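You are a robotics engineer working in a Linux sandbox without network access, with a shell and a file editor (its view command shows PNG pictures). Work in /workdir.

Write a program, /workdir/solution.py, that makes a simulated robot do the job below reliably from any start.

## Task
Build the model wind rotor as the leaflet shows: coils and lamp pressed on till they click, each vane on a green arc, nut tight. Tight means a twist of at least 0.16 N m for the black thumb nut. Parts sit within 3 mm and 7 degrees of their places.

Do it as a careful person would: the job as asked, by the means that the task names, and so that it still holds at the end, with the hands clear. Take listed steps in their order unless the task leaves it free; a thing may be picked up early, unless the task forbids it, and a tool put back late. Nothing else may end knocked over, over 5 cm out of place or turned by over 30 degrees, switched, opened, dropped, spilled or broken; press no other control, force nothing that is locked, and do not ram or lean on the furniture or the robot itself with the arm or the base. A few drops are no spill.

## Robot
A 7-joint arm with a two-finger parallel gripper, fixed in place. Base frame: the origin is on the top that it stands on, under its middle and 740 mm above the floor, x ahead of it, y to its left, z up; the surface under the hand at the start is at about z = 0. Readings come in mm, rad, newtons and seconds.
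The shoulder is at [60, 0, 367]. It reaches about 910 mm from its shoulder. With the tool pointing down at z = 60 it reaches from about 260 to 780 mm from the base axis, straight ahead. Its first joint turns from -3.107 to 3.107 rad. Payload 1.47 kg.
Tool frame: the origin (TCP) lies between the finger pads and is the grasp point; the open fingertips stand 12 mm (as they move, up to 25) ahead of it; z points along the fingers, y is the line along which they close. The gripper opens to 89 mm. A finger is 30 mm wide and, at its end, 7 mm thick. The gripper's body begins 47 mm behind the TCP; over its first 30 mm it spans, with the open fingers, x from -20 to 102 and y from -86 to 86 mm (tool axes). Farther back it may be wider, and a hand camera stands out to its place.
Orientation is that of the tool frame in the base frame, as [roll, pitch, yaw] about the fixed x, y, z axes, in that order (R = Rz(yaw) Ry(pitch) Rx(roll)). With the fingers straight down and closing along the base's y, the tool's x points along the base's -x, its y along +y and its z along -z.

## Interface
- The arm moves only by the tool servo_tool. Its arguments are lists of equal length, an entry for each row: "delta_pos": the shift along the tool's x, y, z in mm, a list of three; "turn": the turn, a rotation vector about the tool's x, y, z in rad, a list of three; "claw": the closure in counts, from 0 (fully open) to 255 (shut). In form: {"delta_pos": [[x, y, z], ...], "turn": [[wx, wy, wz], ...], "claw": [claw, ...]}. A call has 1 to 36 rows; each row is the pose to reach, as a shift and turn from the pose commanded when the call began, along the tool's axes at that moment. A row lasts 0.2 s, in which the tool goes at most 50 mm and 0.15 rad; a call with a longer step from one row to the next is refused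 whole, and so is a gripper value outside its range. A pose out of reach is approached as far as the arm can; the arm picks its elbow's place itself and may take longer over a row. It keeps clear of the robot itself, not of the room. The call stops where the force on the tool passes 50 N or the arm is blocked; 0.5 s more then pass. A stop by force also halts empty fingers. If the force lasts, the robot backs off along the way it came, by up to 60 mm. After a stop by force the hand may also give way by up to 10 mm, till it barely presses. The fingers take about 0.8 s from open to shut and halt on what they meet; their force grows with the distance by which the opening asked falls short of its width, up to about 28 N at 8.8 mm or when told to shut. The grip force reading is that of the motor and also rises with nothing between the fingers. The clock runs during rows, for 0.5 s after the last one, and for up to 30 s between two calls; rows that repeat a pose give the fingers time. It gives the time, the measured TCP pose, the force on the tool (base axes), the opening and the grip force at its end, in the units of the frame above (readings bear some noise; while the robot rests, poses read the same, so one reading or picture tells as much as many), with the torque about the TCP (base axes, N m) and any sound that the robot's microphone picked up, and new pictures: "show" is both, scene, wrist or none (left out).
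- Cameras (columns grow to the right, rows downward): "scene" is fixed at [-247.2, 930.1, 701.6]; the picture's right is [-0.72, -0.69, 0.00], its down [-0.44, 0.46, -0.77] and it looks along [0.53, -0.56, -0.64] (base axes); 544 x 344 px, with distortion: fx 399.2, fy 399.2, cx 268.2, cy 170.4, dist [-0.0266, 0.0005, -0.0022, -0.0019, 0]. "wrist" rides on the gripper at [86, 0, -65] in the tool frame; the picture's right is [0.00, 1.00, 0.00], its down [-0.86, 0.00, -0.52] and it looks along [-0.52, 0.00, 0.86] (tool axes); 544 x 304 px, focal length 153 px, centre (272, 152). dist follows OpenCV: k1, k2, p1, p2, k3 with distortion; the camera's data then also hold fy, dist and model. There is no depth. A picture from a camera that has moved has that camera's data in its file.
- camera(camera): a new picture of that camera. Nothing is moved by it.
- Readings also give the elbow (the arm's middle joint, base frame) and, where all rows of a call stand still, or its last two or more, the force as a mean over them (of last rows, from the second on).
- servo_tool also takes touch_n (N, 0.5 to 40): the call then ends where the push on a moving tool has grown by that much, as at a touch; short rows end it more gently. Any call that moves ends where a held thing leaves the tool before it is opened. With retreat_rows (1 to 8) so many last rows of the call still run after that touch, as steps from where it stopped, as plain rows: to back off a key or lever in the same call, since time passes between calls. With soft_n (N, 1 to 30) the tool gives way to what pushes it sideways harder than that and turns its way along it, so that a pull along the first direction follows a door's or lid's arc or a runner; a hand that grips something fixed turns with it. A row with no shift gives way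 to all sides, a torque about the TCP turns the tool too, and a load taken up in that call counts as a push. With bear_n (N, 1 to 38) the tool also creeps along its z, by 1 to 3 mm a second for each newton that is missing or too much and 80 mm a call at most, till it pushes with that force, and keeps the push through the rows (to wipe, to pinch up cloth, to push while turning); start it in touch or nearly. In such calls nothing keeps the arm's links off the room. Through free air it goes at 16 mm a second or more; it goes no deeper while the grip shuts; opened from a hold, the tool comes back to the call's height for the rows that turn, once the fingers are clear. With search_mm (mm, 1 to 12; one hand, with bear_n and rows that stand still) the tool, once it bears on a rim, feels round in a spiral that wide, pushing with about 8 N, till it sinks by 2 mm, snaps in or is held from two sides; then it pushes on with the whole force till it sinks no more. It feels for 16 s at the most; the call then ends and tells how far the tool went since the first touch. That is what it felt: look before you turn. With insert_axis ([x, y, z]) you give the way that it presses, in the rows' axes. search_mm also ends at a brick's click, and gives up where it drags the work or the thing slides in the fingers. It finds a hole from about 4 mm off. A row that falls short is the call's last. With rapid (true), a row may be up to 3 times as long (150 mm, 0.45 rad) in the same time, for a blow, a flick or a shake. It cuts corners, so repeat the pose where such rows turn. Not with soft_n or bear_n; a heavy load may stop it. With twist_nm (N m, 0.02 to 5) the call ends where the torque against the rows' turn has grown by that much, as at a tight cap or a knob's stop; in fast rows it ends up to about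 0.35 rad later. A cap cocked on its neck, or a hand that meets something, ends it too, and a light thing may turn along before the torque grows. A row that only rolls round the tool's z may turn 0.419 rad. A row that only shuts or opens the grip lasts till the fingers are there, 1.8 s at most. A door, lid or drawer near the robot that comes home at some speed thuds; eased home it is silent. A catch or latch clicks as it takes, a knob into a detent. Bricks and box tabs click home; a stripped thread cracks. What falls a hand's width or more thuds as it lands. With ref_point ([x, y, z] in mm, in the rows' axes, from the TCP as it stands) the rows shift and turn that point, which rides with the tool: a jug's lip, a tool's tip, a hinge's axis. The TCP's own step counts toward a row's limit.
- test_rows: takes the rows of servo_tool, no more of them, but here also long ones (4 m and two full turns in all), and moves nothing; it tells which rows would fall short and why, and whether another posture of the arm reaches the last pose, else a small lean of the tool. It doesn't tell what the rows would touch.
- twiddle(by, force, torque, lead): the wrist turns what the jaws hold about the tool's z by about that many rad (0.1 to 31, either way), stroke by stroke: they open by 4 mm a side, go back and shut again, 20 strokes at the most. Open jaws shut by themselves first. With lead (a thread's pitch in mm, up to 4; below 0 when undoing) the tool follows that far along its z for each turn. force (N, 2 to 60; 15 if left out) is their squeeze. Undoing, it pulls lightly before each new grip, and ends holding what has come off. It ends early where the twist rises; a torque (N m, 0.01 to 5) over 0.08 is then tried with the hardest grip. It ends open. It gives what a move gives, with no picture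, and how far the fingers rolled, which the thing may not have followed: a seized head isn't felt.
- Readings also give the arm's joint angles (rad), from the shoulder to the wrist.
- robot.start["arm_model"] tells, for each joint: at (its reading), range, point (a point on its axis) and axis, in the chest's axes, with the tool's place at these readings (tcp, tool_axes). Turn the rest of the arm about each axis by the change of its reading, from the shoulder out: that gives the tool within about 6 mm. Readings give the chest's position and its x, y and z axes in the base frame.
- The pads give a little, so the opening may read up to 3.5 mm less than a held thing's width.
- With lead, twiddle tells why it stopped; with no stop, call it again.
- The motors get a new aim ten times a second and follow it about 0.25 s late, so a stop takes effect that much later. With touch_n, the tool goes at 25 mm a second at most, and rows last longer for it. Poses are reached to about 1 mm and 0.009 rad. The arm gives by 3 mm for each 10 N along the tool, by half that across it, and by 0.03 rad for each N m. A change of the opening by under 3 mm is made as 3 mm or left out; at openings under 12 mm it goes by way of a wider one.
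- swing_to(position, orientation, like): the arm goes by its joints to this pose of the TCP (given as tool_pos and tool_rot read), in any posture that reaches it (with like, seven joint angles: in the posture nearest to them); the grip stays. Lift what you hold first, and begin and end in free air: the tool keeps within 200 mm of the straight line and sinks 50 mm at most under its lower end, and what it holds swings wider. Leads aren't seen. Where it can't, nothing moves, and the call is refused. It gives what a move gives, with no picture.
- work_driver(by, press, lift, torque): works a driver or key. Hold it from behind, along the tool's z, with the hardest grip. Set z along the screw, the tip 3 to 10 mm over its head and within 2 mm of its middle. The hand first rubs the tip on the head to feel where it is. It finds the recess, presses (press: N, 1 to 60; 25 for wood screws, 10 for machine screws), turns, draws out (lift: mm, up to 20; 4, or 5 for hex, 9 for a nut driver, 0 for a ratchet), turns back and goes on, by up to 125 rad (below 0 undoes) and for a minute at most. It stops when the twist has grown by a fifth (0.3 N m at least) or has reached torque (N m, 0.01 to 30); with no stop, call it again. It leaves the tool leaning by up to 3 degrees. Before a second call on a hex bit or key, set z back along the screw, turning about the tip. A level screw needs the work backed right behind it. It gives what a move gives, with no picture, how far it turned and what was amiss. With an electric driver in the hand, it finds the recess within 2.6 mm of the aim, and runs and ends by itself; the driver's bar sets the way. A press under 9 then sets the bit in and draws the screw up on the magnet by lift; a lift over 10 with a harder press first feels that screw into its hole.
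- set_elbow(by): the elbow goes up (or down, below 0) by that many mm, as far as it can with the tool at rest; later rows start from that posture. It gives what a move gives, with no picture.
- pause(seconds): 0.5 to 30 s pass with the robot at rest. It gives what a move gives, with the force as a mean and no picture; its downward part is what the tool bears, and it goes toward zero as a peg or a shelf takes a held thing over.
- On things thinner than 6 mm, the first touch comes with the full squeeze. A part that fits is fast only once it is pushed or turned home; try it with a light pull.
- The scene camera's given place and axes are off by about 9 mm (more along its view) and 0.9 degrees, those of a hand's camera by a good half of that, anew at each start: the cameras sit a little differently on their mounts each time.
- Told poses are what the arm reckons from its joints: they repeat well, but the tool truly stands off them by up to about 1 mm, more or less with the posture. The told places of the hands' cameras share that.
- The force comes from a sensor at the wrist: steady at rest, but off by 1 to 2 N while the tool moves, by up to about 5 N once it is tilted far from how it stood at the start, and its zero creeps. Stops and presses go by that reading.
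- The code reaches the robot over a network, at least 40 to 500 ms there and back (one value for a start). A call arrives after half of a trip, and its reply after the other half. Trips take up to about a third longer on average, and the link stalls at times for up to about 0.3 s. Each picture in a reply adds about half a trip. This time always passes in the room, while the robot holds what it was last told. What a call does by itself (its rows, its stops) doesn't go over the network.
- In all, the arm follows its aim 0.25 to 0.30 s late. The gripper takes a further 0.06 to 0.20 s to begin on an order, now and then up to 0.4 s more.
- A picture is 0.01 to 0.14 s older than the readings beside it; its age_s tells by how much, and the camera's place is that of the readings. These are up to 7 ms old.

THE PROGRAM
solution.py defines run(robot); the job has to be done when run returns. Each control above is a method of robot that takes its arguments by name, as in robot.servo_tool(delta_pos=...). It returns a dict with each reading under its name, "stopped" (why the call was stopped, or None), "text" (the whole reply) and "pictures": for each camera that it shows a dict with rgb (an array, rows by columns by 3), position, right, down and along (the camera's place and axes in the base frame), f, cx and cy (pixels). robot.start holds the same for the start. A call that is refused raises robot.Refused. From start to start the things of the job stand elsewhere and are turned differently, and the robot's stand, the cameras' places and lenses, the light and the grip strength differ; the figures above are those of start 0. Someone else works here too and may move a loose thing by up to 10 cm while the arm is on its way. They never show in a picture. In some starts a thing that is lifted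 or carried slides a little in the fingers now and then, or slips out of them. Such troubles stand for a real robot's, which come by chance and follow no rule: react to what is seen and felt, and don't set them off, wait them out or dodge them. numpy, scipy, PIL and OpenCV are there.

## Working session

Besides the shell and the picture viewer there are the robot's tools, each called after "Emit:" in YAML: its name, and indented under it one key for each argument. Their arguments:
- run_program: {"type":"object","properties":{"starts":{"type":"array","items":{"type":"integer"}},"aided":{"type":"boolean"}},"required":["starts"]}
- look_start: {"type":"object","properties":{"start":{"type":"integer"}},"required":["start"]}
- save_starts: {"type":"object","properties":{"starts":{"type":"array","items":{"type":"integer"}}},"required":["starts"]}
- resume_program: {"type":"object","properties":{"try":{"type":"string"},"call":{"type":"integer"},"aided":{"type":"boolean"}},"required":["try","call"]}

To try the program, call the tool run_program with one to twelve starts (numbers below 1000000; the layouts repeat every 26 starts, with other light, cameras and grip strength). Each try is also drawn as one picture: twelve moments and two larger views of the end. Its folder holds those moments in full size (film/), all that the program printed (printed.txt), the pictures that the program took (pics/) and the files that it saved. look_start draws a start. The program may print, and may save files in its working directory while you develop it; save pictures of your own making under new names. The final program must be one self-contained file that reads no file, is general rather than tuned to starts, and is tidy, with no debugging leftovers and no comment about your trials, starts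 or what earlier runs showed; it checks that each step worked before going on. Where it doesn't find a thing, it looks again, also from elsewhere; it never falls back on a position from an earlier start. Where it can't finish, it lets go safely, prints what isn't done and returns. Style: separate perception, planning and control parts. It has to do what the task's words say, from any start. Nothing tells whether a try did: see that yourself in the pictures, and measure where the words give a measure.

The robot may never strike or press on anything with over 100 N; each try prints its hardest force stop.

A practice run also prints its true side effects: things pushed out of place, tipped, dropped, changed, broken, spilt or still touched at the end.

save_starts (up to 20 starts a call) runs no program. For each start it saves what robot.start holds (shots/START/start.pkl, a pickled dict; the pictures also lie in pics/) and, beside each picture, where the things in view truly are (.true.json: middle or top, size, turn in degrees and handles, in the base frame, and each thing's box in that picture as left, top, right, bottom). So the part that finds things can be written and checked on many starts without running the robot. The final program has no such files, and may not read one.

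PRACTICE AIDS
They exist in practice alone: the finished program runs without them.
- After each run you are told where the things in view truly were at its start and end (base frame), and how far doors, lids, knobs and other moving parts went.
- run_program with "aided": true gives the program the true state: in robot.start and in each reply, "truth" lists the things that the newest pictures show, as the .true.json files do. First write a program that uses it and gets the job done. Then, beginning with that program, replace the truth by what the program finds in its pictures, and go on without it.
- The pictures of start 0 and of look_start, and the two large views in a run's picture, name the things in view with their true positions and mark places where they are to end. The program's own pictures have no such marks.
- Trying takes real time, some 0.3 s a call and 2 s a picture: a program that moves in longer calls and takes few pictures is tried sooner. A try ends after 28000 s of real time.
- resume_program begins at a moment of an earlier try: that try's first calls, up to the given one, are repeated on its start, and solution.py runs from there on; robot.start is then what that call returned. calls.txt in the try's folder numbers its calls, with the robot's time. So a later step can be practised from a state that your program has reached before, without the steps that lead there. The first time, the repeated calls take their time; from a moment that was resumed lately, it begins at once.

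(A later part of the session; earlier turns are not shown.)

Emit:
run_program:
  starts: [129,130,131,132,133,134,135,138]
  aided: true

```text
start 129: the program ran to its end; ended at 2602 s after 1819 calls; force stops 0; side effects: none; picture: runs/031_start129/film.png
truly, at the start (base frame, mm): rotor base middle [266.0, -157.0, 92.0], turned -93.0 degrees; brass bearing middle [264.0, 314.0, 17.0], turned -21.0 degrees; black magnet disc middle [282.0, -505.0, 20.0], turned -89.0 degrees; white rotor plate middle [204.0, -383.0, 15.0], turned -89.0 degrees; green rotor plate middle [356.0, -381.0, 15.0], turned -89.0 degrees; spacer tube middle [371.0, -538.0, 41.0], turned 27.0 degrees; red collar middle [265.0, 225.0, 11.0], turned -90.0 degrees; rotor vane middle [426.0, 224.0, 29.0], turned 90.0 degrees; rotor vane middle [275.0, 98.0, 16.0], turned -72.0 degrees; rotor vane middle [387.0, 311.0, 19.0], turned -41.0 degrees; rotor vane middle [478.0, 192.0, 15.0], turned 157.0 degrees; copper coil middle [218.0, 306.0, 15.0], turned -46.0 degrees; copper coil middle [140.0, 279.0, 9.0], turned 167.0 degrees; copper coil middle [187.0, 166.0, 15.0], turned -51.0 degrees; copper coil middle [199.0, 40.0, 9.0], turned 3.0 degrees; yellow signal lamp middle [433.0, 196.0, 16.0], turned 30.0 degrees
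truly, at the end (base frame, mm): rotor base middle [265.0, -153.0, 92.0], turned -93.0 degrees; white rotor plate middle [265.0, -153.0, 60.0], turned 27.0 degrees; green rotor plate middle [265.0, -153.0, 151.0], turned -64.0 degrees; spacer tube middle [265.0, -153.0, 106.0], turned 34.0 degrees; red collar middle [265.0, -153.0, 165.0], turned 176.0 degrees; rotor vane middle [241.0, -115.0, 100.0], turned 116.0 degrees; rotor vane middle [290.0, -193.0, 100.0], turned -65.0 degrees; rotor vane middle [304.0, -129.0, 100.0], turned 26.0 degrees; rotor vane middle [226.0, -179.0, 100.0], turned 26.0 degrees; copper coil middle [241.0, -126.0, 31.0], turned 91.0 degrees; yellow signal lamp middle [207.0, -231.0, 39.0], turned 11.0 degrees; black thumb nut middle [265.0, -153.0, 178.0], turned -81.0 degrees; disc board middle [280.0, -437.0, 13.0], turned -89.0 degrees; leaflet middle [587.0, -42.0, 133.0], turned -90.0 degrees
The rotor is built.

start 130: the program ran to its end; ended at 2660 s after 1441 calls; force stops 0; side effects: none; picture: runs/031_start130/film.png
truly, at the start (base frame, mm): rotor base middle [327.0, 267.0, 92.0], turned -4.0 degrees; brass bearing middle [262.0, 701.0, 17.0], turned 134.0 degrees; black magnet disc middle [305.0, -91.0, 20.0], turned -87.0 degrees; white rotor plate middle [223.0, 28.0, 15.0], turned -87.0 degrees; green rotor plate middle [375.0, 35.0, 15.0], turned -87.0 degrees; spacer tube middle [398.0, -136.0, 41.0], turned 166.0 degrees; red collar middle [268.0, 659.0, 11.0], turned 167.0 degrees; rotor vane middle [329.0, 715.0, 18.0], turned 74.0 degrees; rotor vane middle [394.0, 447.0, 18.0], turned 27.0 degrees; rotor vane middle [477.0, 725.0, 15.0], turned -91.0 degrees; rotor vane middle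 [436.0, 601.0, 18.0], turned -94.0 degrees; copper coil middle [91.0, 649.0, 9.0], turned 85.0 degrees; copper coil middle [214.0, 672.0, 15.0], turned 37.0 degrees; copper coil middle [183.0, 566.0, 15.0], turned 12.0 degrees; copper coil middle [200.0, 505.0, 15.0], turned 90.0 degrees; yellow signal lamp middle [286.0, 479.0, 16.0], turned 86.0 degrees
truly, at the end (base frame, mm): rotor base middle [326.0, 263.0, 92.0], turned -5.0 degrees; black magnet disc middle [326.0, 263.0, 57.0], turned -49.0 degrees; white rotor plate middle [326.0, 262.0, 60.0], turned -50.0 degrees; green rotor plate middle [375.0, 35.0, 15.0], turned -87.0 degrees; spacer tube middle [326.0, 263.0, 106.0], turned -87.0 degrees; red collar middle [268.0, 660.0, 11.0], turned 167.0 degrees; rotor vane middle [355.0, 709.0, 18.0], turned 72.0 degrees; rotor vane middle [292.0, 295.0, 100.0], turned 130.0 degrees; rotor vane middle [359.0, 296.0, 100.0], turned -140.0 degrees; rotor vane middle [359.0, 230.0, 100.0], turned -50.0 degrees; black thumb nut middle [315.0, 523.0, 14.0], turned -76.0 degrees; disc board middle [302.0, -23.0, 13.0], turned -87.0 degrees
Giving up: the vane can't be taken
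Not built in: vane, green plate, collar, thumb nut.

start 131: the program ran to its end; ended at 2006 s after 1217 calls; force stops 0; side effects: none; picture: runs/031_start131/film.png
truly, at the start (base frame, mm): rotor base middle [309.0, 13.0, 92.0], turned 60.0 degrees; brass bearing middle [265.0, 435.0, 17.0], turned -90.0 degrees; black magnet disc middle [301.0, -348.0, 20.0], turned -92.0 degrees; white rotor plate middle [230.0, -222.0, 15.0], turned -92.0 degrees; green rotor plate middle [382.0, -228.0, 15.0], turned -92.0 degrees; spacer tube middle [430.0, -333.0, 41.0], turned 69.0 degrees; red collar middle [265.0, 375.0, 11.0], turned -90.0 degrees; rotor vane middle [312.0, 499.0, 17.0], turned 165.0 degrees; rotor vane middle [418.0, 342.0, 16.0], turned -61.0 degrees; rotor vane middle [395.0, 490.0, 15.0], turned -64.0 degrees; rotor vane middle [272.0, 221.0, 13.0], turned -90.0 degrees; copper coil middle [39.0, 363.0, 9.0], turned 118.0 degrees; copper coil middle [207.0, 417.0, 15.0], turned -103.0 degrees; copper coil middle [178.0, 247.0, 15.0], turned 129.0 degrees; copper coil middle [81.0, 288.0, 9.0], turned -145.0 degrees; yellow signal lamp middle [381.0, 199.0, 10.0], turned 78.0 degrees
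truly, at the end (base frame, mm): rotor base middle [309.0, 13.0, 92.0], turned 60.0 degrees; white rotor plate middle [310.0, 14.0, 60.0], turned -2.0 degrees; green rotor plate middle [310.0, 13.0, 151.0], turned -92.0 degrees; red collar middle [309.0, 14.0, 165.0], turned -106.0 degrees; rotor vane middle [355.0, 17.0, 100.0], turned 178.0 degrees; rotor vane middle [306.0, 60.0, 100.0], turned -92.0 degrees; rotor vane middle [264.0, 10.0, 100.0], turned 178.0 degrees; yellow signal lamp middle [397.0, 55.0, 39.0], turned 82.0 degrees; black thumb nut middle [309.0, 13.0, 178.0], turned 163.0 degrees; leaflet middle [590.0, 77.0, 133.0], turned -89.0 degrees; vane board middle [316.0, 344.0, 7.0], turned -90.0 degrees
The rotor is built.

start 132: the program ran to its end; ended at 1512 s after 1053 calls; force stops 0; side effects: none; picture: runs/031_start132/film.png
truly, at the start (base frame, mm): rotor base middle [358.0, 15.0, 92.0], turned -92.0 degrees; brass bearing middle [265.0, 385.0, 17.0], turned -90.0 degrees; black magnet disc middle [279.0, -339.0, 20.0], turned -102.0 degrees; white rotor plate middle [230.0, -204.0, 15.0], turned -102.0 degrees; green rotor plate middle [379.0, -234.0, 15.0], turned -102.0 degrees; spacer tube middle [397.0, -385.0, 41.0], turned 75.0 degrees; red collar middle [269.0, 332.0, 11.0], turned -96.0 degrees; rotor vane middle [517.0, 339.0, 11.0], turned -64.0 degrees; rotor vane middle [389.0, 156.0, 20.0], turned -137.0 degrees; rotor vane middle [426.0, 423.0, 20.0], turned 49.0 degrees; rotor vane middle [270.0, 290.0, 16.0], turned 55.0 degrees; copper coil middle [180.0, 407.0, 15.0], turned -77.0 degrees; copper coil middle [103.0, 352.0, 9.0], turned -44.0 degrees; copper coil middle [179.0,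 207.0, 15.0], turned 95.0 degrees; copper coil middle [79.0, 292.0, 9.0], turned -56.0 degrees; yellow signal lamp middle [405.0, 294.0, 16.0], turned 66.0 degrees
truly, at the end (base frame, mm): rotor base middle [358.0, 15.0, 92.0], turned -92.0 degrees; black magnet disc middle [358.0, 15.0, 57.0], turned 12.0 degrees; white rotor plate middle [357.0, 16.0, 60.0], turned -78.0 degrees; green rotor plate middle [358.0, 16.0, 151.0], turned -79.0 degrees; spacer tube middle [358.0, 15.0, 106.0], turned 126.0 degrees; red collar middle [358.0, 15.0, 165.0], turned -175.0 degrees; rotor vane middle [313.0, 2.0, 100.0], turned -168.0 degrees; rotor vane middle [343.0, 60.0, 100.0], turned 101.0 degrees; rotor vane middle [401.0, 29.0, 100.0], turned -168.0 degrees; rotor vane middle [371.0, -28.0, 100.0], turned -79.0 degrees; copper coil middle [333.0, 42.0, 31.0], turned 44.0 degrees; copper coil middle [385.0, 40.0, 31.0], turned 119.0 degrees; yellow signal lamp middle [300.0, -63.0, 39.0], turned -7.0 degrees; black thumb nut middle [358.0, 15.0, 178.0], turned 143.0 degrees; disc board middle [293.0, -273.0, 13.0], turned -102.0 degrees
The rotor is built.

start 133: the program ran to its end; ended at 1725 s after 1067 calls; force stops 0; side effects: none; picture: runs/031_start133/film.png
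truly, at the start (base frame, mm): rotor base middle [350.0, 31.0, 92.0], turned -85.0 degrees; brass bearing middle [265.0, 435.0, 17.0], turned -90.0 degrees; black magnet disc middle [312.0, -366.0, 20.0], turned -88.0 degrees; white rotor plate middle [232.0, -246.0, 15.0], turned -88.0 degrees; green rotor plate middle [384.0, -240.0, 15.0], turned -88.0 degrees; spacer tube middle [440.0, -335.0, 41.0], turned -180.0 degrees; red collar middle [281.0, 378.0, 11.0], turned 83.0 degrees; rotor vane middle [472.0, 406.0, 13.0], turned 179.0 degrees; rotor vane middle [244.0, 246.0, 18.0], turned 64.0 degrees; rotor vane middle [335.0, 478.0, 20.0], turned -171.0 degrees; rotor vane middle [349.0, 288.0, 24.0], turned -79.0 degrees; copper coil middle [50.0, 407.0, 9.0], turned -156.0 degrees; copper coil middle [184.0, 351.0, 15.0], turned 180.0 degrees; copper coil middle [181.0, 238.0, 15.0], turned -34.0 degrees; copper coil middle [31.0, 228.0, 9.0], turned 132.0 degrees; yellow signal lamp middle [243.0, 179.0, 10.0], turned 17.0 degrees
truly, at the end (base frame, mm): rotor base middle [346.0, 32.0, 92.0], turned -86.0 degrees; white rotor plate middle [347.0, 31.0, 60.0], turned 3.0 degrees; green rotor plate middle [346.0, 32.0, 151.0], turned -87.0 degrees; spacer tube middle [346.0, 31.0, 106.0], turned -118.0 degrees; red collar middle [346.0, 32.0, 165.0], turned 103.0 degrees; rotor vane middle [301.0, 24.0, 100.0], turned 3.0 degrees; rotor vane middle [354.0, -14.0, 100.0], turned -87.0 degrees; rotor vane middle [339.0, 77.0, 100.0], turned 93.0 degrees; rotor vane middle [392.0, 39.0, 100.0], turned -177.0 degrees; copper coil middle [370.0, 60.0, 31.0], turned -15.0 degrees; copper coil middle [318.0, 56.0, 31.0], turned 119.0 degrees; yellow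 signal lamp middle [298.0, -52.0, 39.0], turned -17.0 degrees; black thumb nut middle [346.0, 32.0, 178.0], turned 14.0 degrees; leaflet middle [585.0, 40.0, 133.0], turned -90.0 degrees; disc board middle [310.0, -298.0, 13.0], turned -88.0 degrees
The rotor is built.

start 134: the program ran to its end; ended at 1928 s after 1087 calls; force stops 0; side effects: none; picture: runs/031_start134/film.png
truly, at the start (base frame, mm): rotor base middle [272.0, -219.0, 92.0], turned -49.0 degrees; brass bearing middle [530.0, 155.0, 17.0], turned -135.0 degrees; black magnet disc middle [1.0, -422.0, 20.0], turned -130.0 degrees; white rotor plate middle [21.0, -279.0, 15.0], turned -130.0 degrees; green rotor plate middle [138.0, -377.0, 15.0], turned -130.0 degrees; spacer tube middle [45.0, -498.0, 41.0], turned -103.0 degrees; red collar middle [488.0, 113.0, 11.0], turned -135.0 degrees; rotor vane middle [651.0, 150.0, 15.0], turned 88.0 degrees; rotor vane middle [421.0, -69.0, 18.0], turned 105.0 degrees; rotor vane middle [673.0, 77.0, 13.0], turned -145.0 degrees; rotor vane middle [580.0, -47.0, 18.0], turned -154.0 degrees; copper coil middle [366.0, 279.0, 9.0], turned 153.0 degrees; copper coil middle [499.0, 194.0, 15.0], turned 138.0 degrees; copper coil middle [377.0, 168.0, 9.0], turned 113.0 degrees; copper coil middle [332.0, 73.0, 15.0], turned -90.0 degrees; yellow signal lamp middle [312.0, -2.0, 10.0], turned 78.0 degrees
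truly, at the end (base frame, mm): rotor base middle [272.0, -219.0, 92.0], turned -49.0 degrees; black magnet disc middle [271.0, -219.0, 57.0], turned -50.0 degrees; white rotor plate middle [272.0, -219.0, 60.0], turned -51.0 degrees; green rotor plate middle [271.0, -219.0, 151.0], turned -142.0 degrees; spacer tube middle [271.0, -219.0, 106.0], turned -70.0 degrees; red collar middle [271.0, -219.0, 165.0], turned -127.0 degrees; rotor vane middle [239.0, -251.0, 100.0], turned 39.0 degrees; rotor vane middle [304.0, -251.0, 100.0], turned 129.0 degrees; rotor vane middle [239.0, -186.0, 100.0], turned 130.0 degrees; rotor vane middle [304.0, -186.0, 100.0], turned 40.0 degrees; copper coil middle [309.0, -222.0, 31.0], turned 120.0 degrees; copper coil middle [274.0, -182.0, 31.0], turned 120.0 degrees; yellow signal lamp middle [282.0, -315.0, 39.0], turned 140.0 degrees; black thumb nut middle [272.0, -219.0, 178.0], turned -158.0 degrees; leaflet middle [477.0, -350.0, 133.0], turned -135.0 degrees; disc board middle [45.0, -370.0, 13.0], turned -130.0 degrees
The rotor is built.

start 135: the program ran to its end; ended at 1826 s after 1137 calls; force stops 0; side effects: none; picture: runs/031_start135/film.png
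truly, at the start (base frame, mm): rotor base middle [299.0, 40.0, 92.0], turned 94.0 degrees; brass bearing middle [215.0, 435.0, 17.0], turned -90.0 degrees; black magnet disc middle [234.0, -343.0, 20.0], turned -93.0 degrees; white rotor plate middle [166.0, -216.0, 15.0], turned -93.0 degrees; green rotor plate middle [318.0, -225.0, 15.0], turned -93.0 degrees; spacer tube middle [378.0, -327.0, 41.0], turned -79.0 degrees; red collar middle [213.0, 375.0, 11.0], turned -91.0 degrees; rotor vane middle [255.0, 358.0, 16.0], turned 19.0 degrees; rotor vane middle [386.0, 346.0, 18.0], turned -93.0 degrees; rotor vane middle [235.0, 486.0, 19.0], turned -159.0 degrees; rotor vane middle [406.0, 253.0, 19.0], turned -53.0 degrees; copper coil middle [79.0, 371.0, 9.0], turned -132.0 degrees; copper coil middle [150.0, 356.0, 15.0], turned 158.0 degrees; copper coil middle [148.0, 300.0, 15.0], turned 78.0 degrees; copper coil middle [10.0, 247.0, 9.0], turned 146.0 degrees; yellow signal lamp middle [258.0, 234.0, 16.0], turned -20.0 degrees
truly, at the end (base frame, mm): rotor base middle [299.0, 41.0, 92.0], turned 94.0 degrees; white rotor plate middle [299.0, 40.0, 60.0], turned 48.0 degrees; green rotor plate middle [299.0, 41.0, 151.0], turned -132.0 degrees; spacer tube middle [299.0, 41.0, 106.0], turned 44.0 degrees; red collar middle [298.0, 41.0, 165.0], turned 161.0 degrees; rotor vane middle [272.0, 3.0, 100.0], turned -132.0 degrees; rotor vane middle [261.0, 68.0, 100.0], turned -42.0 degrees; rotor vane middle [326.0, 78.0, 100.0], turned -132.0 degrees; copper coil middle [271.0, 65.0, 31.0], turned 84.0 degrees; yellow signal lamp middle [347.0, 125.0, 39.0], turned 82.0 degrees; black thumb nut middle [299.0, 41.0, 178.0], turned 84.0 degrees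; leaflet middle [523.0, -36.0, 133.0], turned -89.0 degrees; vane board middle [265.0, 344.0, 7.0], turned -90.0 degrees
The rotor is built.

start 138: the program ran to its end; ended at 2010 s after 1265 calls; force stops 0; side effects: none; picture: runs/031_start138/film.png
truly, at the start (base frame, mm): rotor base middle [261.0, -327.0, 92.0], turned 54.0 degrees; brass bearing middle [704.0, -280.0, 17.0], turned -145.0 degrees; black magnet disc middle [-112.0, -297.0, 20.0], turned -178.0 degrees; white rotor plate middle [8.0, -216.0, 15.0], turned -178.0 degrees; green rotor plate middle [14.0, -368.0, 15.0], turned -178.0 degrees; spacer tube middle [-153.0, -424.0, 41.0], turned 44.0 degrees; red collar middle [625.0, -265.0, 11.0], turned -180.0 degrees; rotor vane middle [742.0, -376.0, 18.0], turned 98.0 degrees; rotor vane middle [428.0, -430.0, 16.0], turned 89.0 degrees; rotor vane middle [714.0, -490.0, 15.0], turned 76.0 degrees; rotor vane middle [480.0, -432.0, 28.0], turned -23.0 degrees; copper coil middle [605.0, -69.0, 9.0], turned -26.0 degrees; copper coil middle [708.0, -196.0, 15.0], turned 108.0 degrees; copper coil middle [530.0, -84.0, 9.0], turned -65.0 degrees; copper coil middle [478.0, -88.0, 9.0], turned -154.0 degrees; yellow signal lamp middle [479.0, -249.0, 16.0], turned 159.0 degrees
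truly, at the end (base frame, mm): rotor base middle [258.0, -322.0, 92.0], turned 52.0 degrees; white rotor plate middle [258.0, -321.0, 60.0], turned -144.0 degrees; green rotor plate middle [258.0, -322.0, 151.0], turned -144.0 degrees; red collar middle [258.0, -322.0, 165.0], turned -144.0 degrees; rotor vane middle [227.0, -287.0, 100.0], turned 127.0 degrees; rotor vane middle [293.0, -290.0, 100.0], turned 36.0 degrees; rotor vane middle [289.0, -356.0, 100.0], turned 126.0 degrees; yellow signal lamp middle [351.0, -293.0, 39.0], turned 8.0 degrees; black thumb nut middle [258.0, -322.0, 178.0], turned 0.0 degrees; vane board middle [596.0, -316.0, 7.0], turned -180.0 degrees
The rotor is built.
```

```bash
cd /workdir && cp -r src src_v9; for s in 129 130 131 132 133 134 135 138; do echo == $s; grep -E 'SETBACK|hanging' runs/031_start$s/say.txt | cut -c1-170; done
```

```text
== 129
157.4 #28 SETBACK a part was not where it had been
198.7 #33 SETBACK the fingers missed the lamp
252.5 #43 SETBACK the fingers missed the lamp
267.1 #47 SETBACK a part was not where it had been
300.2 #52 SETBACK the fingers missed the lamp
1242.5 #140 SETBACK a part slipped out of the fingers
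1323.6 #149 SETBACK a part slipped out of the fingers
1574.7 #165 SETBACK the vane's pins didn't find the holder
1583.6 #167 SETBACK there is no way to the vane's place
1791.2 #184 SETBACK a part slipped out of the fingers
1928.9 #196 hanging [-1.1 -0.1 -0.5] [-0. 5.1 -0.1] ERR[ 0.1 -1.1 0.7] yaw 0.6 tilt 4
2094.9 #205 SETBACK a part slipped out of the fingers
== 130
458.9 #41 SETBACK a part was not where it had been
614.4 #55 SETBACK a part slipped out of the fingers
1246.7 #97 SETBACK the vane's pins didn't find the holder
1423.5 #100 SETBACK the vane's pins didn't find the holder
1867.6 #136 SETBACK the vane can't be taken
2244.8 #159 SETBACK the vane didn't get into the hand the right way
2357.6 #170 SETBACK the vane can't be taken
2385.6 #174 SETBACK the vane can't be taken
2410.9 #178 SETBACK the vane can't be taken
2437.1 #182 SETBACK the vane can't be taken
2463.5 #186 SETBACK the vane can't be taken
2489.7 #190 SETBACK the vane can't be taken
2516.0 #194 SETBACK the vane can't be taken
2542.3 #198 SETBACK the vane can't be taken
2569.0 #202 SETBACK the vane can't be taken
2594.9 #206 SETBACK the vane can't be taken
2621.6 #210 SETBACK the vane can't be taken
2648.7 #214 SETBACK the vane can't be taken
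== 131
162.5 #22 SETBACK the fingers missed the lamp
1516.1 #121 SETBACK the vane doesn't stand in its holder
== 132
1051.0 #110 SETBACK a part slipped out of the fingers
== 133
1467.5 #139 SETBACK a part was not where it had been
== 134
266.8 #28 SETBACK a part slipped out of the fingers
1008.9 #84 SETBACK a part slipped out of the fingers
== 135
153.5 #22 SETBACK the thumb nut is no longer where it was
== 138
1101.6 #106 SETBACK a part was not where it had been
1314.3 #137 SETBACK a part was not where it had been
1470.9 #155 SETBACK a part was not where it had been
```

```bash
cd /workdir && cat src/f_task.py
```

```text
# ======================================================================================
# The job
# ======================================================================================

SEATS = {BEARING: 22, DISC: 43, WHITE_PLATE: 51, TUBE: 71, GREEN_PLATE: 143, COLLAR: 161, NUT: 170}
ORDER = [LAMP, COIL, BEARING, DISC, WHITE_PLATE, TUBE, VANE, GREEN_PLATE, COLLAR, NUT]
ATTEMPTS, SURE_COST = 12, 1.3
THREAD_START, PITCH, NUT_STROKE, TWIST = 8, 1.25, 2.0, 0.23  # mm above the nut's seat, mm, rad, N m


class Job(Worker):
    """The leaflet's steps."""

    tight = False

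    @property
    def base(self):
        return self.scene.all(BASE)[0]

    # ---- finding the parts

    def map_table(self, views, wanted):
        scene = Scene()
        take_stock(views, scene, FURNITURE)
        if len(scene.all(*FURNITURE)) < len(FURNITURE):
            raise Setback("the base and the boards weren't found")
        vane_board, disc_board = scene.all(VANE_BOARD) + scene.all(DISC_BOARD)
        if vane_board.pose[:3, 0] @ disc_board.pose[:3, 0] < 0:
            disc_board.pose = disc_board.pose @ spin(EZ * math.pi)
        leaflet = find_leaflet(views, scene)
        scene.things += [leaflet, Thing(BACKDROP, leaflet.pose)]
        take_stock(views, scene, wanted)
        self.scene = scene

    def survey(self):
        """Finds everything on the table, and how the camera truly sits on the hand."""
        DBG.tag = 'sweep'  #DBG
        views = [self.view()] + self.sweep()
        take_white(views, [self.scene.stand])
        self.map_table(views, [GREEN_PLATE, WHITE_PLATE])
        marks, screens = self.scene.all(GREEN_PLATE, WHITE_PLATE, BASE), self.scene.all(STAND, LEAFLET)
        fit(marks, views, FLAT, (6, 5, 4, 3, 2), screens, calibrate=True)
        self.map_table(views, KIT)
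        DBG.say('stock', self.camera.error, DBG.stock[-8:])  #DBG
        if not self.scene.all(GREEN_PLATE):
            raise Setback("the green plate wasn't found")
        DBG.tag = 'green'  #DBG
        plate = self.scene.all(GREEN_PLATE)[0]
        close = self.look(plate.top, 110, 1, -20) + self.look(plate.top, 50, 3)
        if not calibrate(plate, best_views(plate, views, screens, 5), close, self.scene.screens(plate)):
            raise Setback("the views of the green plate don't agree")
        DBG.tag = 'base'  #DBG
        self.map_table(views, KIT)
        close = self.look(at_height(self.base.middle, 80), 150, 3)
        fit([self.base], close, FLAT, (5, 4, 3, 2, 1.5), screens)
        face_base(self.base, close)
        if credit(self.base, close, screens) < 0.35:
            raise Setback("the views of the base don't agree")
        for thing in self.scene.all(*KIT):
            self.scene.rest(thing)
        DBG.say('base', place_of(self.base.pose), yaw_of(self.base.pose) / DEG, credit(self.base, close), DBG.error(self.base))  #DBG
        if not any(self.inspect(tube) for tube in self.scene.all(TUBE)):
            self.last_seen[TUBE] = self.scene.all(DISC_BOARD)[0].middle
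            self.locate(TUBE, self.on_shaft(TUBE))

    def locate(self, shape, goal):
        """Looks for a missing part: where it was last seen, over the whole table, and closely round the furniture."""
        places = [self.last_seen[shape]] if shape in self.last_seen else []
        refuted = list(self.phantoms)
        for place in places + [None] + [thing.middle for thing in self.scene.all(*FURNITURE)]:
            if len(self.scene.all(shape)) + bool(self.load and self.load.shape is shape) >= KIT.count(shape):
                break
            DBG.tag = 'again'  #DBG
            views = self.sweep() if place is None else self.look(at_height(place, 10), 160, 3, 40)
            for thing in candidates(views, self.scene, shape, goal)[:3]:
                if sum(norm(thing.middle - point) < 15 for point in refuted) < 2:
                    self.scene.things.append(thing)
                    if self.inspect(thing):
                        return [thing]
                    refuted.append(thing.middle)
        return self.scene.loose(shape)

    def refresh(self, point):
        """Looks again at what is round a point and in the hand, and corrects what is known of it."""
        scene = self.scene
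        DBG.tag = 'refresh'  #DBG
        views = self.look(at_height(point, 10), 160, 2, 40)
        for board in scene.all(VANE_BOARD, DISC_BOARD):
            if apart(board.middle, point) < board.shape.size + 120:
                self.follow(board, views)
        if apart(self.base.middle, point) < BASE.size + 120 and not self.refit(self.base, self.base, views):
            self.check_base()
        for rotor in scene.built(WHITE_PLATE) or scene.built(DISC):
            if apart(rotor.middle, point) < 190:
                scene.shift(rotor, rotor_turn([rotor] + scene.built(VANE), views, scene.built(TUBE, GREEN_PLATE)))
                self.refit(rotor, rotor, views)
        if self.load:
            self.load.pose = self.load.as_taken
            self.check_load(views, True)
        else:
            self.check_round(point, 150, views)

    def uncover(self, shape):
        """Takes up a vane under which a small part may lie hidden, and tells whether one could be taken."""
        def room_under(vane):
            return vane.middle[2] + 10 * vane.pose[2, 1] - self.scene.floor(vane.middle)

        for vane in sorted(self.scene.loose(VANE), key=room_under, reverse=True):
            if shape.size < 30 and not vane.upright and self.pick_to_move([vane]):
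                self.last_seen[shape] = vane.middle
                return True
        return False

    # ---- getting a part into the hand

    def pick(self, things, grips, goal, most_skew, most_cost=math.inf):
        """Takes whichever of the things is best brought to the goal, and tells whether one could be taken."""
        things = list(things)
        while things:
            options = grasps(self.scene, things, grips, goal, most_skew, most_cost)
            best = next(options, None)
            if not best:
                return False
            thing = best.thing
            if not thing.views:
                if not self.inspect(thing):
                    self.locate(things[0].shape, goal)
                    raise Surprise("a part was not where it had been")
                continue
            same = (grasp for grasp in options if grasp.thing is thing)
            if any(self.take(grasp, goal) for grasp in itertools.chain([best], itertools.islice(same, 4))):
                return True
            things.remove(thing)
        return False

    def fetch(self, shape, goal):
        """Takes up a part for the goal; if it can't be brought there as it lies, it is first stood up or moved."""
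        for _ in range(9):
            if self.load and self.load.goal.anchor is not goal.anchor:
                self.put(self.load.goal)
            if not self.load:
                self.get_at(shape, goal)
            if self.load and self.load.goal.anchor is goal.anchor:
                return
        raise Setback(f"the {shape.name} didn't get into the hand the right way")

    def get_at(self, shape, goal):
        """Takes up a part of this shape, or does something that helps to."""
        def picked():
            things = self.scene.loose(shape)
            return things and (self.pick(things, GRIPS[shape], goal, 13) or self.pick_to_move(things, goal))

        if not self.scene.loose(shape) and not self.locate(shape, goal):
            if not self.uncover(shape):
                raise Setback(f"the {shape.name} wasn't found")
        elif not picked():
            looks = [self.inspect(thing) for thing in self.scene.loose(shape) if thing in self.scene.things and not thing.views]
            if all(looks) and not (looks and picked() or self.make_room(self.scene.loose(shape))):
                raise Setback(f"the {shape.name} can't be taken")

    def pick_to_move(self, things, goal=None):
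        """Takes one of the things to move it, with a sure grip if there is one, and tells whether one could be taken."""
        return any(self.pick(*detour, most_cost) for most_cost in (SURE_COST, math.inf) for detour in detours(self.scene, things, goal))

    def make_room(self, things):
        """Takes up a neighbour of the things to put it aside, or slides one of them; tells whether that could be done."""
        gaps = {other: min(thing.gap(other, 70) for thing in things) for other in self.scene.loose(*KIT) if other not in things}
        low = [thing for thing in things if thing.top[2] - thing.points[:, 2].min() < 45 and not self.scene.covers(thing)]
        return (any(self.pick_to_move([other]) for other in sorted(gaps, key=gaps.get) if gaps[other] < 70)
                or any(self.pull(thing) for thing in sorted(low, key=lambda thing: remoteness(thing.middle))))

    def set_down(self, failures=0):
        """Stands the load on a free place; failing that, lays it there or lets it go as low as it gets."""
        held = Thing(self.load.shape, self.arm.pose @ self.load.pose)
        ways = detours(self.scene, [held, Thing(held.shape, lying_poses(held.shape)[0])])
        for _, _, goal, _ in itertools.islice(ways, failures, None):
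            if any(goal.ranked(self.scene, self.load, self.arm.holds + PLAY)):
                return self.put(goal)
        spot = place_of(free_spots(self.scene, held.middle)[0])
        any(self.go(pose) for pose in itertools.islice(viewpoints(spot, 110, 0, self.arm.joints), 5))
        self.arm.feel(shifted(self.arm.aim, -EZ * self.arm.aim[2, 3]), 3)
        return self.release(self.arm.pose @ self.load.pose)

    def recover(self, setback, failures):
        """Gets the hand free after a setback, and finds out how things stand."""
        arm, spot = self.arm, place_of(self.arm.pose)
        dropped = self.load if not arm.holds else None
        if dropped:
            self.load, self.last_seen[dropped.shape] = None, spot
            arm.open_to(GRIPS[dropped.shape][0].width + PLAY)
        elif not isinstance(setback, Surprise):
            self.scene.mishaps.append(arm.pose)
        self.back_off()
        self.refresh(spot)
        if self.load and failures > 1:
            self.set_down(failures - 2 + (self.load.grip in CHORD_GRIPS))
        if dropped:
            self.locate(dropped.shape, dropped.goal)

    # ---- the steps

    def clear_site(self):
        """Moves aside the parts that could no longer be taken once the rotor stands."""
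        if self.load:
            self.set_down()
        for thing in self.scene.loose(TUBE, VANE, COLLAR, NUT):
            later = Scene()
            later.things = self.scene.all(TABLE, STAND, BACKDROP, *FURNITURE) + [Thing(ROTOR, self.base.pose)]
            if apart(thing.middle, self.base.middle) < 260 and thing in self.scene.things:
                if not any(any(grasps(later, *detour)) for detour in detours(later, [thing])) and self.pick_to_move([thing]):
                    self.put(self.load.goal)

    def install(self, shape, goal):
        """Brings a part to the goal, unless one has come down there already, and returns it."""
        for thing in self.scene.loose(shape) if not self.load else ():
            if goal.seat_of(thing, 4) is not None and (thing.views or self.inspect(thing)) and goal.seat_of(thing) is not None:
                return thing
        self.fetch(shape, goal)
        return self.put(goal)

    def goal_for(self, shape):
        if shape in (LAMP, COIL):
            return self.on_pin(([LAMP_PIN] + COIL_PINS)[len(self.scene.built(LAMP, COIL))])
        return self.on_arcs() if shape is VANE else self.on_shaft(shape)

    def on_pin(self, pin):
        return Goal(self.base, [make_pose(pin) @ turn for turn in turns(24)], PIN_TOP - BASE_TOP, 6)

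    def on_shaft(self, shape):
        below = {WHITE_PLATE: DISC, GREEN_PLATE: WHITE_PLATE, COLLAR: GREEN_PLATE, NUT: GREEN_PLATE}.get(shape)
        anchor = self.scene.built(below)[0] if below else self.base
        seats = [make_pose(EZ * (SEATS[shape] - anchor.pose[2, 3])) @ turn for turn in turns(4 if shape in (WHITE_PLATE, GREEN_PLATE) else 24)]
        return Goal(anchor, seats, SHAFT_TOP - SEATS[shape], 15 if shape is BEARING else 0)

    def on_arcs(self):
        plate = self.scene.built(WHITE_PLATE)[0]
        seats = [turn @ make_pose((SLOT, 0, PLATE + VANE_END)) for turn in turns(4)]
        free = [seat for seat in seats if all(apart(place_of(plate.pose @ seat), vane.middle) > 20 for vane in self.scene.built(VANE))]
        return Goal(plate, free, PIN_LENGTH)

    def review(self, part, goal):
        """Looks where the goal's anchor is now, with the part that was put on it, and returns the views."""
        seat = inverse(goal.anchor.pose) @ part.pose
        views = self.check_base()
        self.refit(goal.anchor, goal.anchor, views)
        part.pose = goal.anchor.pose @ seat
        return views

    def clip_on(self, shape, goal):
        part = self.install(shape, goal)
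        if not self.arm.clicks:
            self.review(part, goal)
            self.press(part)
        part.carrier, self.arm.clicks = goal.anchor, 0

    def stack(self, shape, goal):
        """Puts a part on the rotor, and looks whether it has come to sit in its place."""
        part, scene = self.install(shape, goal), self.scene
        views, others = self.review(part, goal), scene.screens(part)
        seen = Thing(shape, part.pose)
        fit([seen], views, [0.5, 0.5, 10, 1e-4, 1e-4, 0.5], (5, 4, 3, 2, 1.5), others)
        DBG.note(thing=seen.pose, shape=shape.name)  #DBG
        DBG.say('review', credit(seen, views, others), seen.middle - part.middle, wrap(yaw_of(seen.pose) - yaw_of(part.pose)) / DEG, DBG.error(part))  #DBG
        if credit(seen, views, others) < 0.3 or goal.seat_of(seen) is None:
            part.pose, part.views = seen.pose, []
            raise Setback(f"the {shape.name} doesn't sit in its place")
        part.pose, part.carrier = make_pose(at_height(place_of(seen.pose), goal.seat_of(seen)[2, 3]), seen.pose), goal.anchor
        if shape is VANE:
            self.check_round(self.base.middle, 80, views, part)

    def start_nut(self, shape, goal):
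        """Turns the nut onto its thread under a light press, and tries it with a light pull."""
        arm = self.arm
        self.fetch(shape, goal)
        target = self.bring(goal)
        for share in 0.5, 1:
            arm.roll(share * (-NUT_STROKE - arm.joints[6]))
        self.hover(make_pose(place_of(target), arm.pose @ self.load.pose), goal.rise + 4)
        self.enter(target, THREAD_START, 3.5)
        for _ in range(2):
            arm.roll(NUT_STROKE, bear_n=5, twist_nm=0.15)
        pose = arm.pose @ self.load.pose
        arm.feel(shifted(arm.pose, EZ * 5), 3, 8)
        DBG.say('started', place_of(pose) - place_of(target), self.height_over(target), arm.force, arm.joints[6])  #DBG
        if self.height_over(pose) > 2.5:
            raise Setback("the nut didn't take the thread")
        self.release(pose, 0).carrier = goal.anchor

    def tighten(self):
        """Spins the nut down till it takes the twist."""
        arm, nut, grip = self.arm, self.scene.built(NUT)[0], GRIPS[NUT][0]
        arm.claw = None
        arm.open_to(grip.width + PLAY)
        options = sorted(all_grasps(nut, [grip], 0), key=lambda grasp: difference(arm.pose, grasp.pose)[1])
        grasp = next((grasp for grasp in options if posture(grasp.pose) is not None and self.go(grasp.above(25))), None)
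        if not grasp or not arm.feel(grasp.pose, 3):
            raise Setback("the fingers didn't get round the nut")
        for _ in range(6):
            arm.act("twiddle", by=13, force=15, torque=TWIST, lead=PITCH)
            stop, rolled = arm.reply["stopped"] or "", arm.reply["fingers rolled"]
            way = max(0, nut.pose[2, 3] - SEATS[NUT] - PITCH * rolled / (2 * math.pi))
            nut.pose = flat_pose(at_height(nut.middle, SEATS[NUT] + way))
            DBG.say('twiddled', way, place_of(arm.pose @ inverse(grip.pose)), arm.force, arm.opening)  #DBG
            self.tight = "torque asked" in stop and way < 3
            if self.tight:
                return self.rise_from(nut)
            if stop or not arm.feel(make_pose(place_of(grasp.pose), arm.pose), 3):
                break
        raise Setback("the nut didn't run down its thread and get tight")

    def turn_rotor(self, goal):
        """Turns the rotor by one of its vanes, if the free arcs are hard to reach as it stands."""
        arm, disc = self.arm, self.scene.built(DISC)[0]
        for grasp, angle in itertools.islice(turnings(self.scene, goal), 5):
            if self.seize(grasp):
                start = arm.pose
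                arm.follow([turned(start, EZ * part, disc.middle) for part in np.linspace(0, angle, 13)[1:]], 25, touch_n=8)
                DBG.say('turned', angle / DEG, rotvec(arm.pose @ inverse(start))[2] / DEG, arm.force)  #DBG
                self.scene.shift(disc, turned(np.eye(4), EZ * rotvec(arm.pose @ inverse(start))[2], disc.middle))
                arm.open_to(grasp.opening)
                self.rise_from(grasp.thing)
                self.refresh(disc.middle)
                return

    def lacking(self):
        """The parts that are still to be built in, in the leaflet's order."""
        return [shape for shape in ORDER for _ in range(KIT.count(shape) - len(self.scene.built(shape)))]

    def add_next(self):
        shape = self.lacking()[0]
        if shape is VANE and not self.load:
            self.turn_rotor(self.on_arcs())
        {LAMP: self.clip_on, COIL: self.clip_on, NUT: self.start_nut}.get(shape, self.stack)(shape, self.goal_for(shape))

    def build(self):
        if DBG.restore(self): self.survey = self.clear_site = lambda: 0  #DBG
        DBG.checkpoint(self, -1, 'survey')  #DBG
        self.persist(self.survey)
        DBG.checkpoint(self, 0, 'clear')  #DBG
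        self.persist(self.clear_site)
        if DBG.trial: return DBG.trial(self)  #DBG
        for _ in range(2 * len(KIT)):
            if self.lacking():
                DBG.checkpoint(self, 17 - len(self.lacking()), self.lacking()[0].name)  #DBG
                self.persist(self.add_next)
        if not self.lacking():
            self.persist(self.tighten)

    def withdraw(self):
        """Puts down what the hand still holds, and raises it."""
        if self.load:
            self.set_down()
        if not any(self.go(arm_chain(high_posture(self.arm.joints, radius))[1]) for radius in (300, 380, 460)):
            self.back_off()

    def persist(self, work):
        """Does a piece of work, and tries again after setbacks."""
        setback, failures = None, 0
        for _ in range(ATTEMPTS):
            try:
                if setback and self.scene.all(BASE):
                    self.recover(setback, failures)
                work()
                self.scene.mishaps.clear()
                return
            except (Setback, self.arm.robot.Refused) as error:
                DBG.say('SETBACK', error)  #DBG
                setback, failures = error, failures + 1 if self.arm.holds else 0
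        raise Setback(setback)


def run(robot):
    job = Job(robot)
    for work in job.build, functools.partial(job.persist, job.withdraw):
        try:
            work()
        except Setback as setback:
            print("Giving up:", setback)
        finally: DBG.checkpoint(job, 17, 'end'); DBG.save()  #DBG
    lacking = ", ".join(shape.name for shape in job.lacking())
    print(f"Not built in: {lacking}." if lacking else "The rotor is built." if job.tight else "The nut isn't tight.")
```

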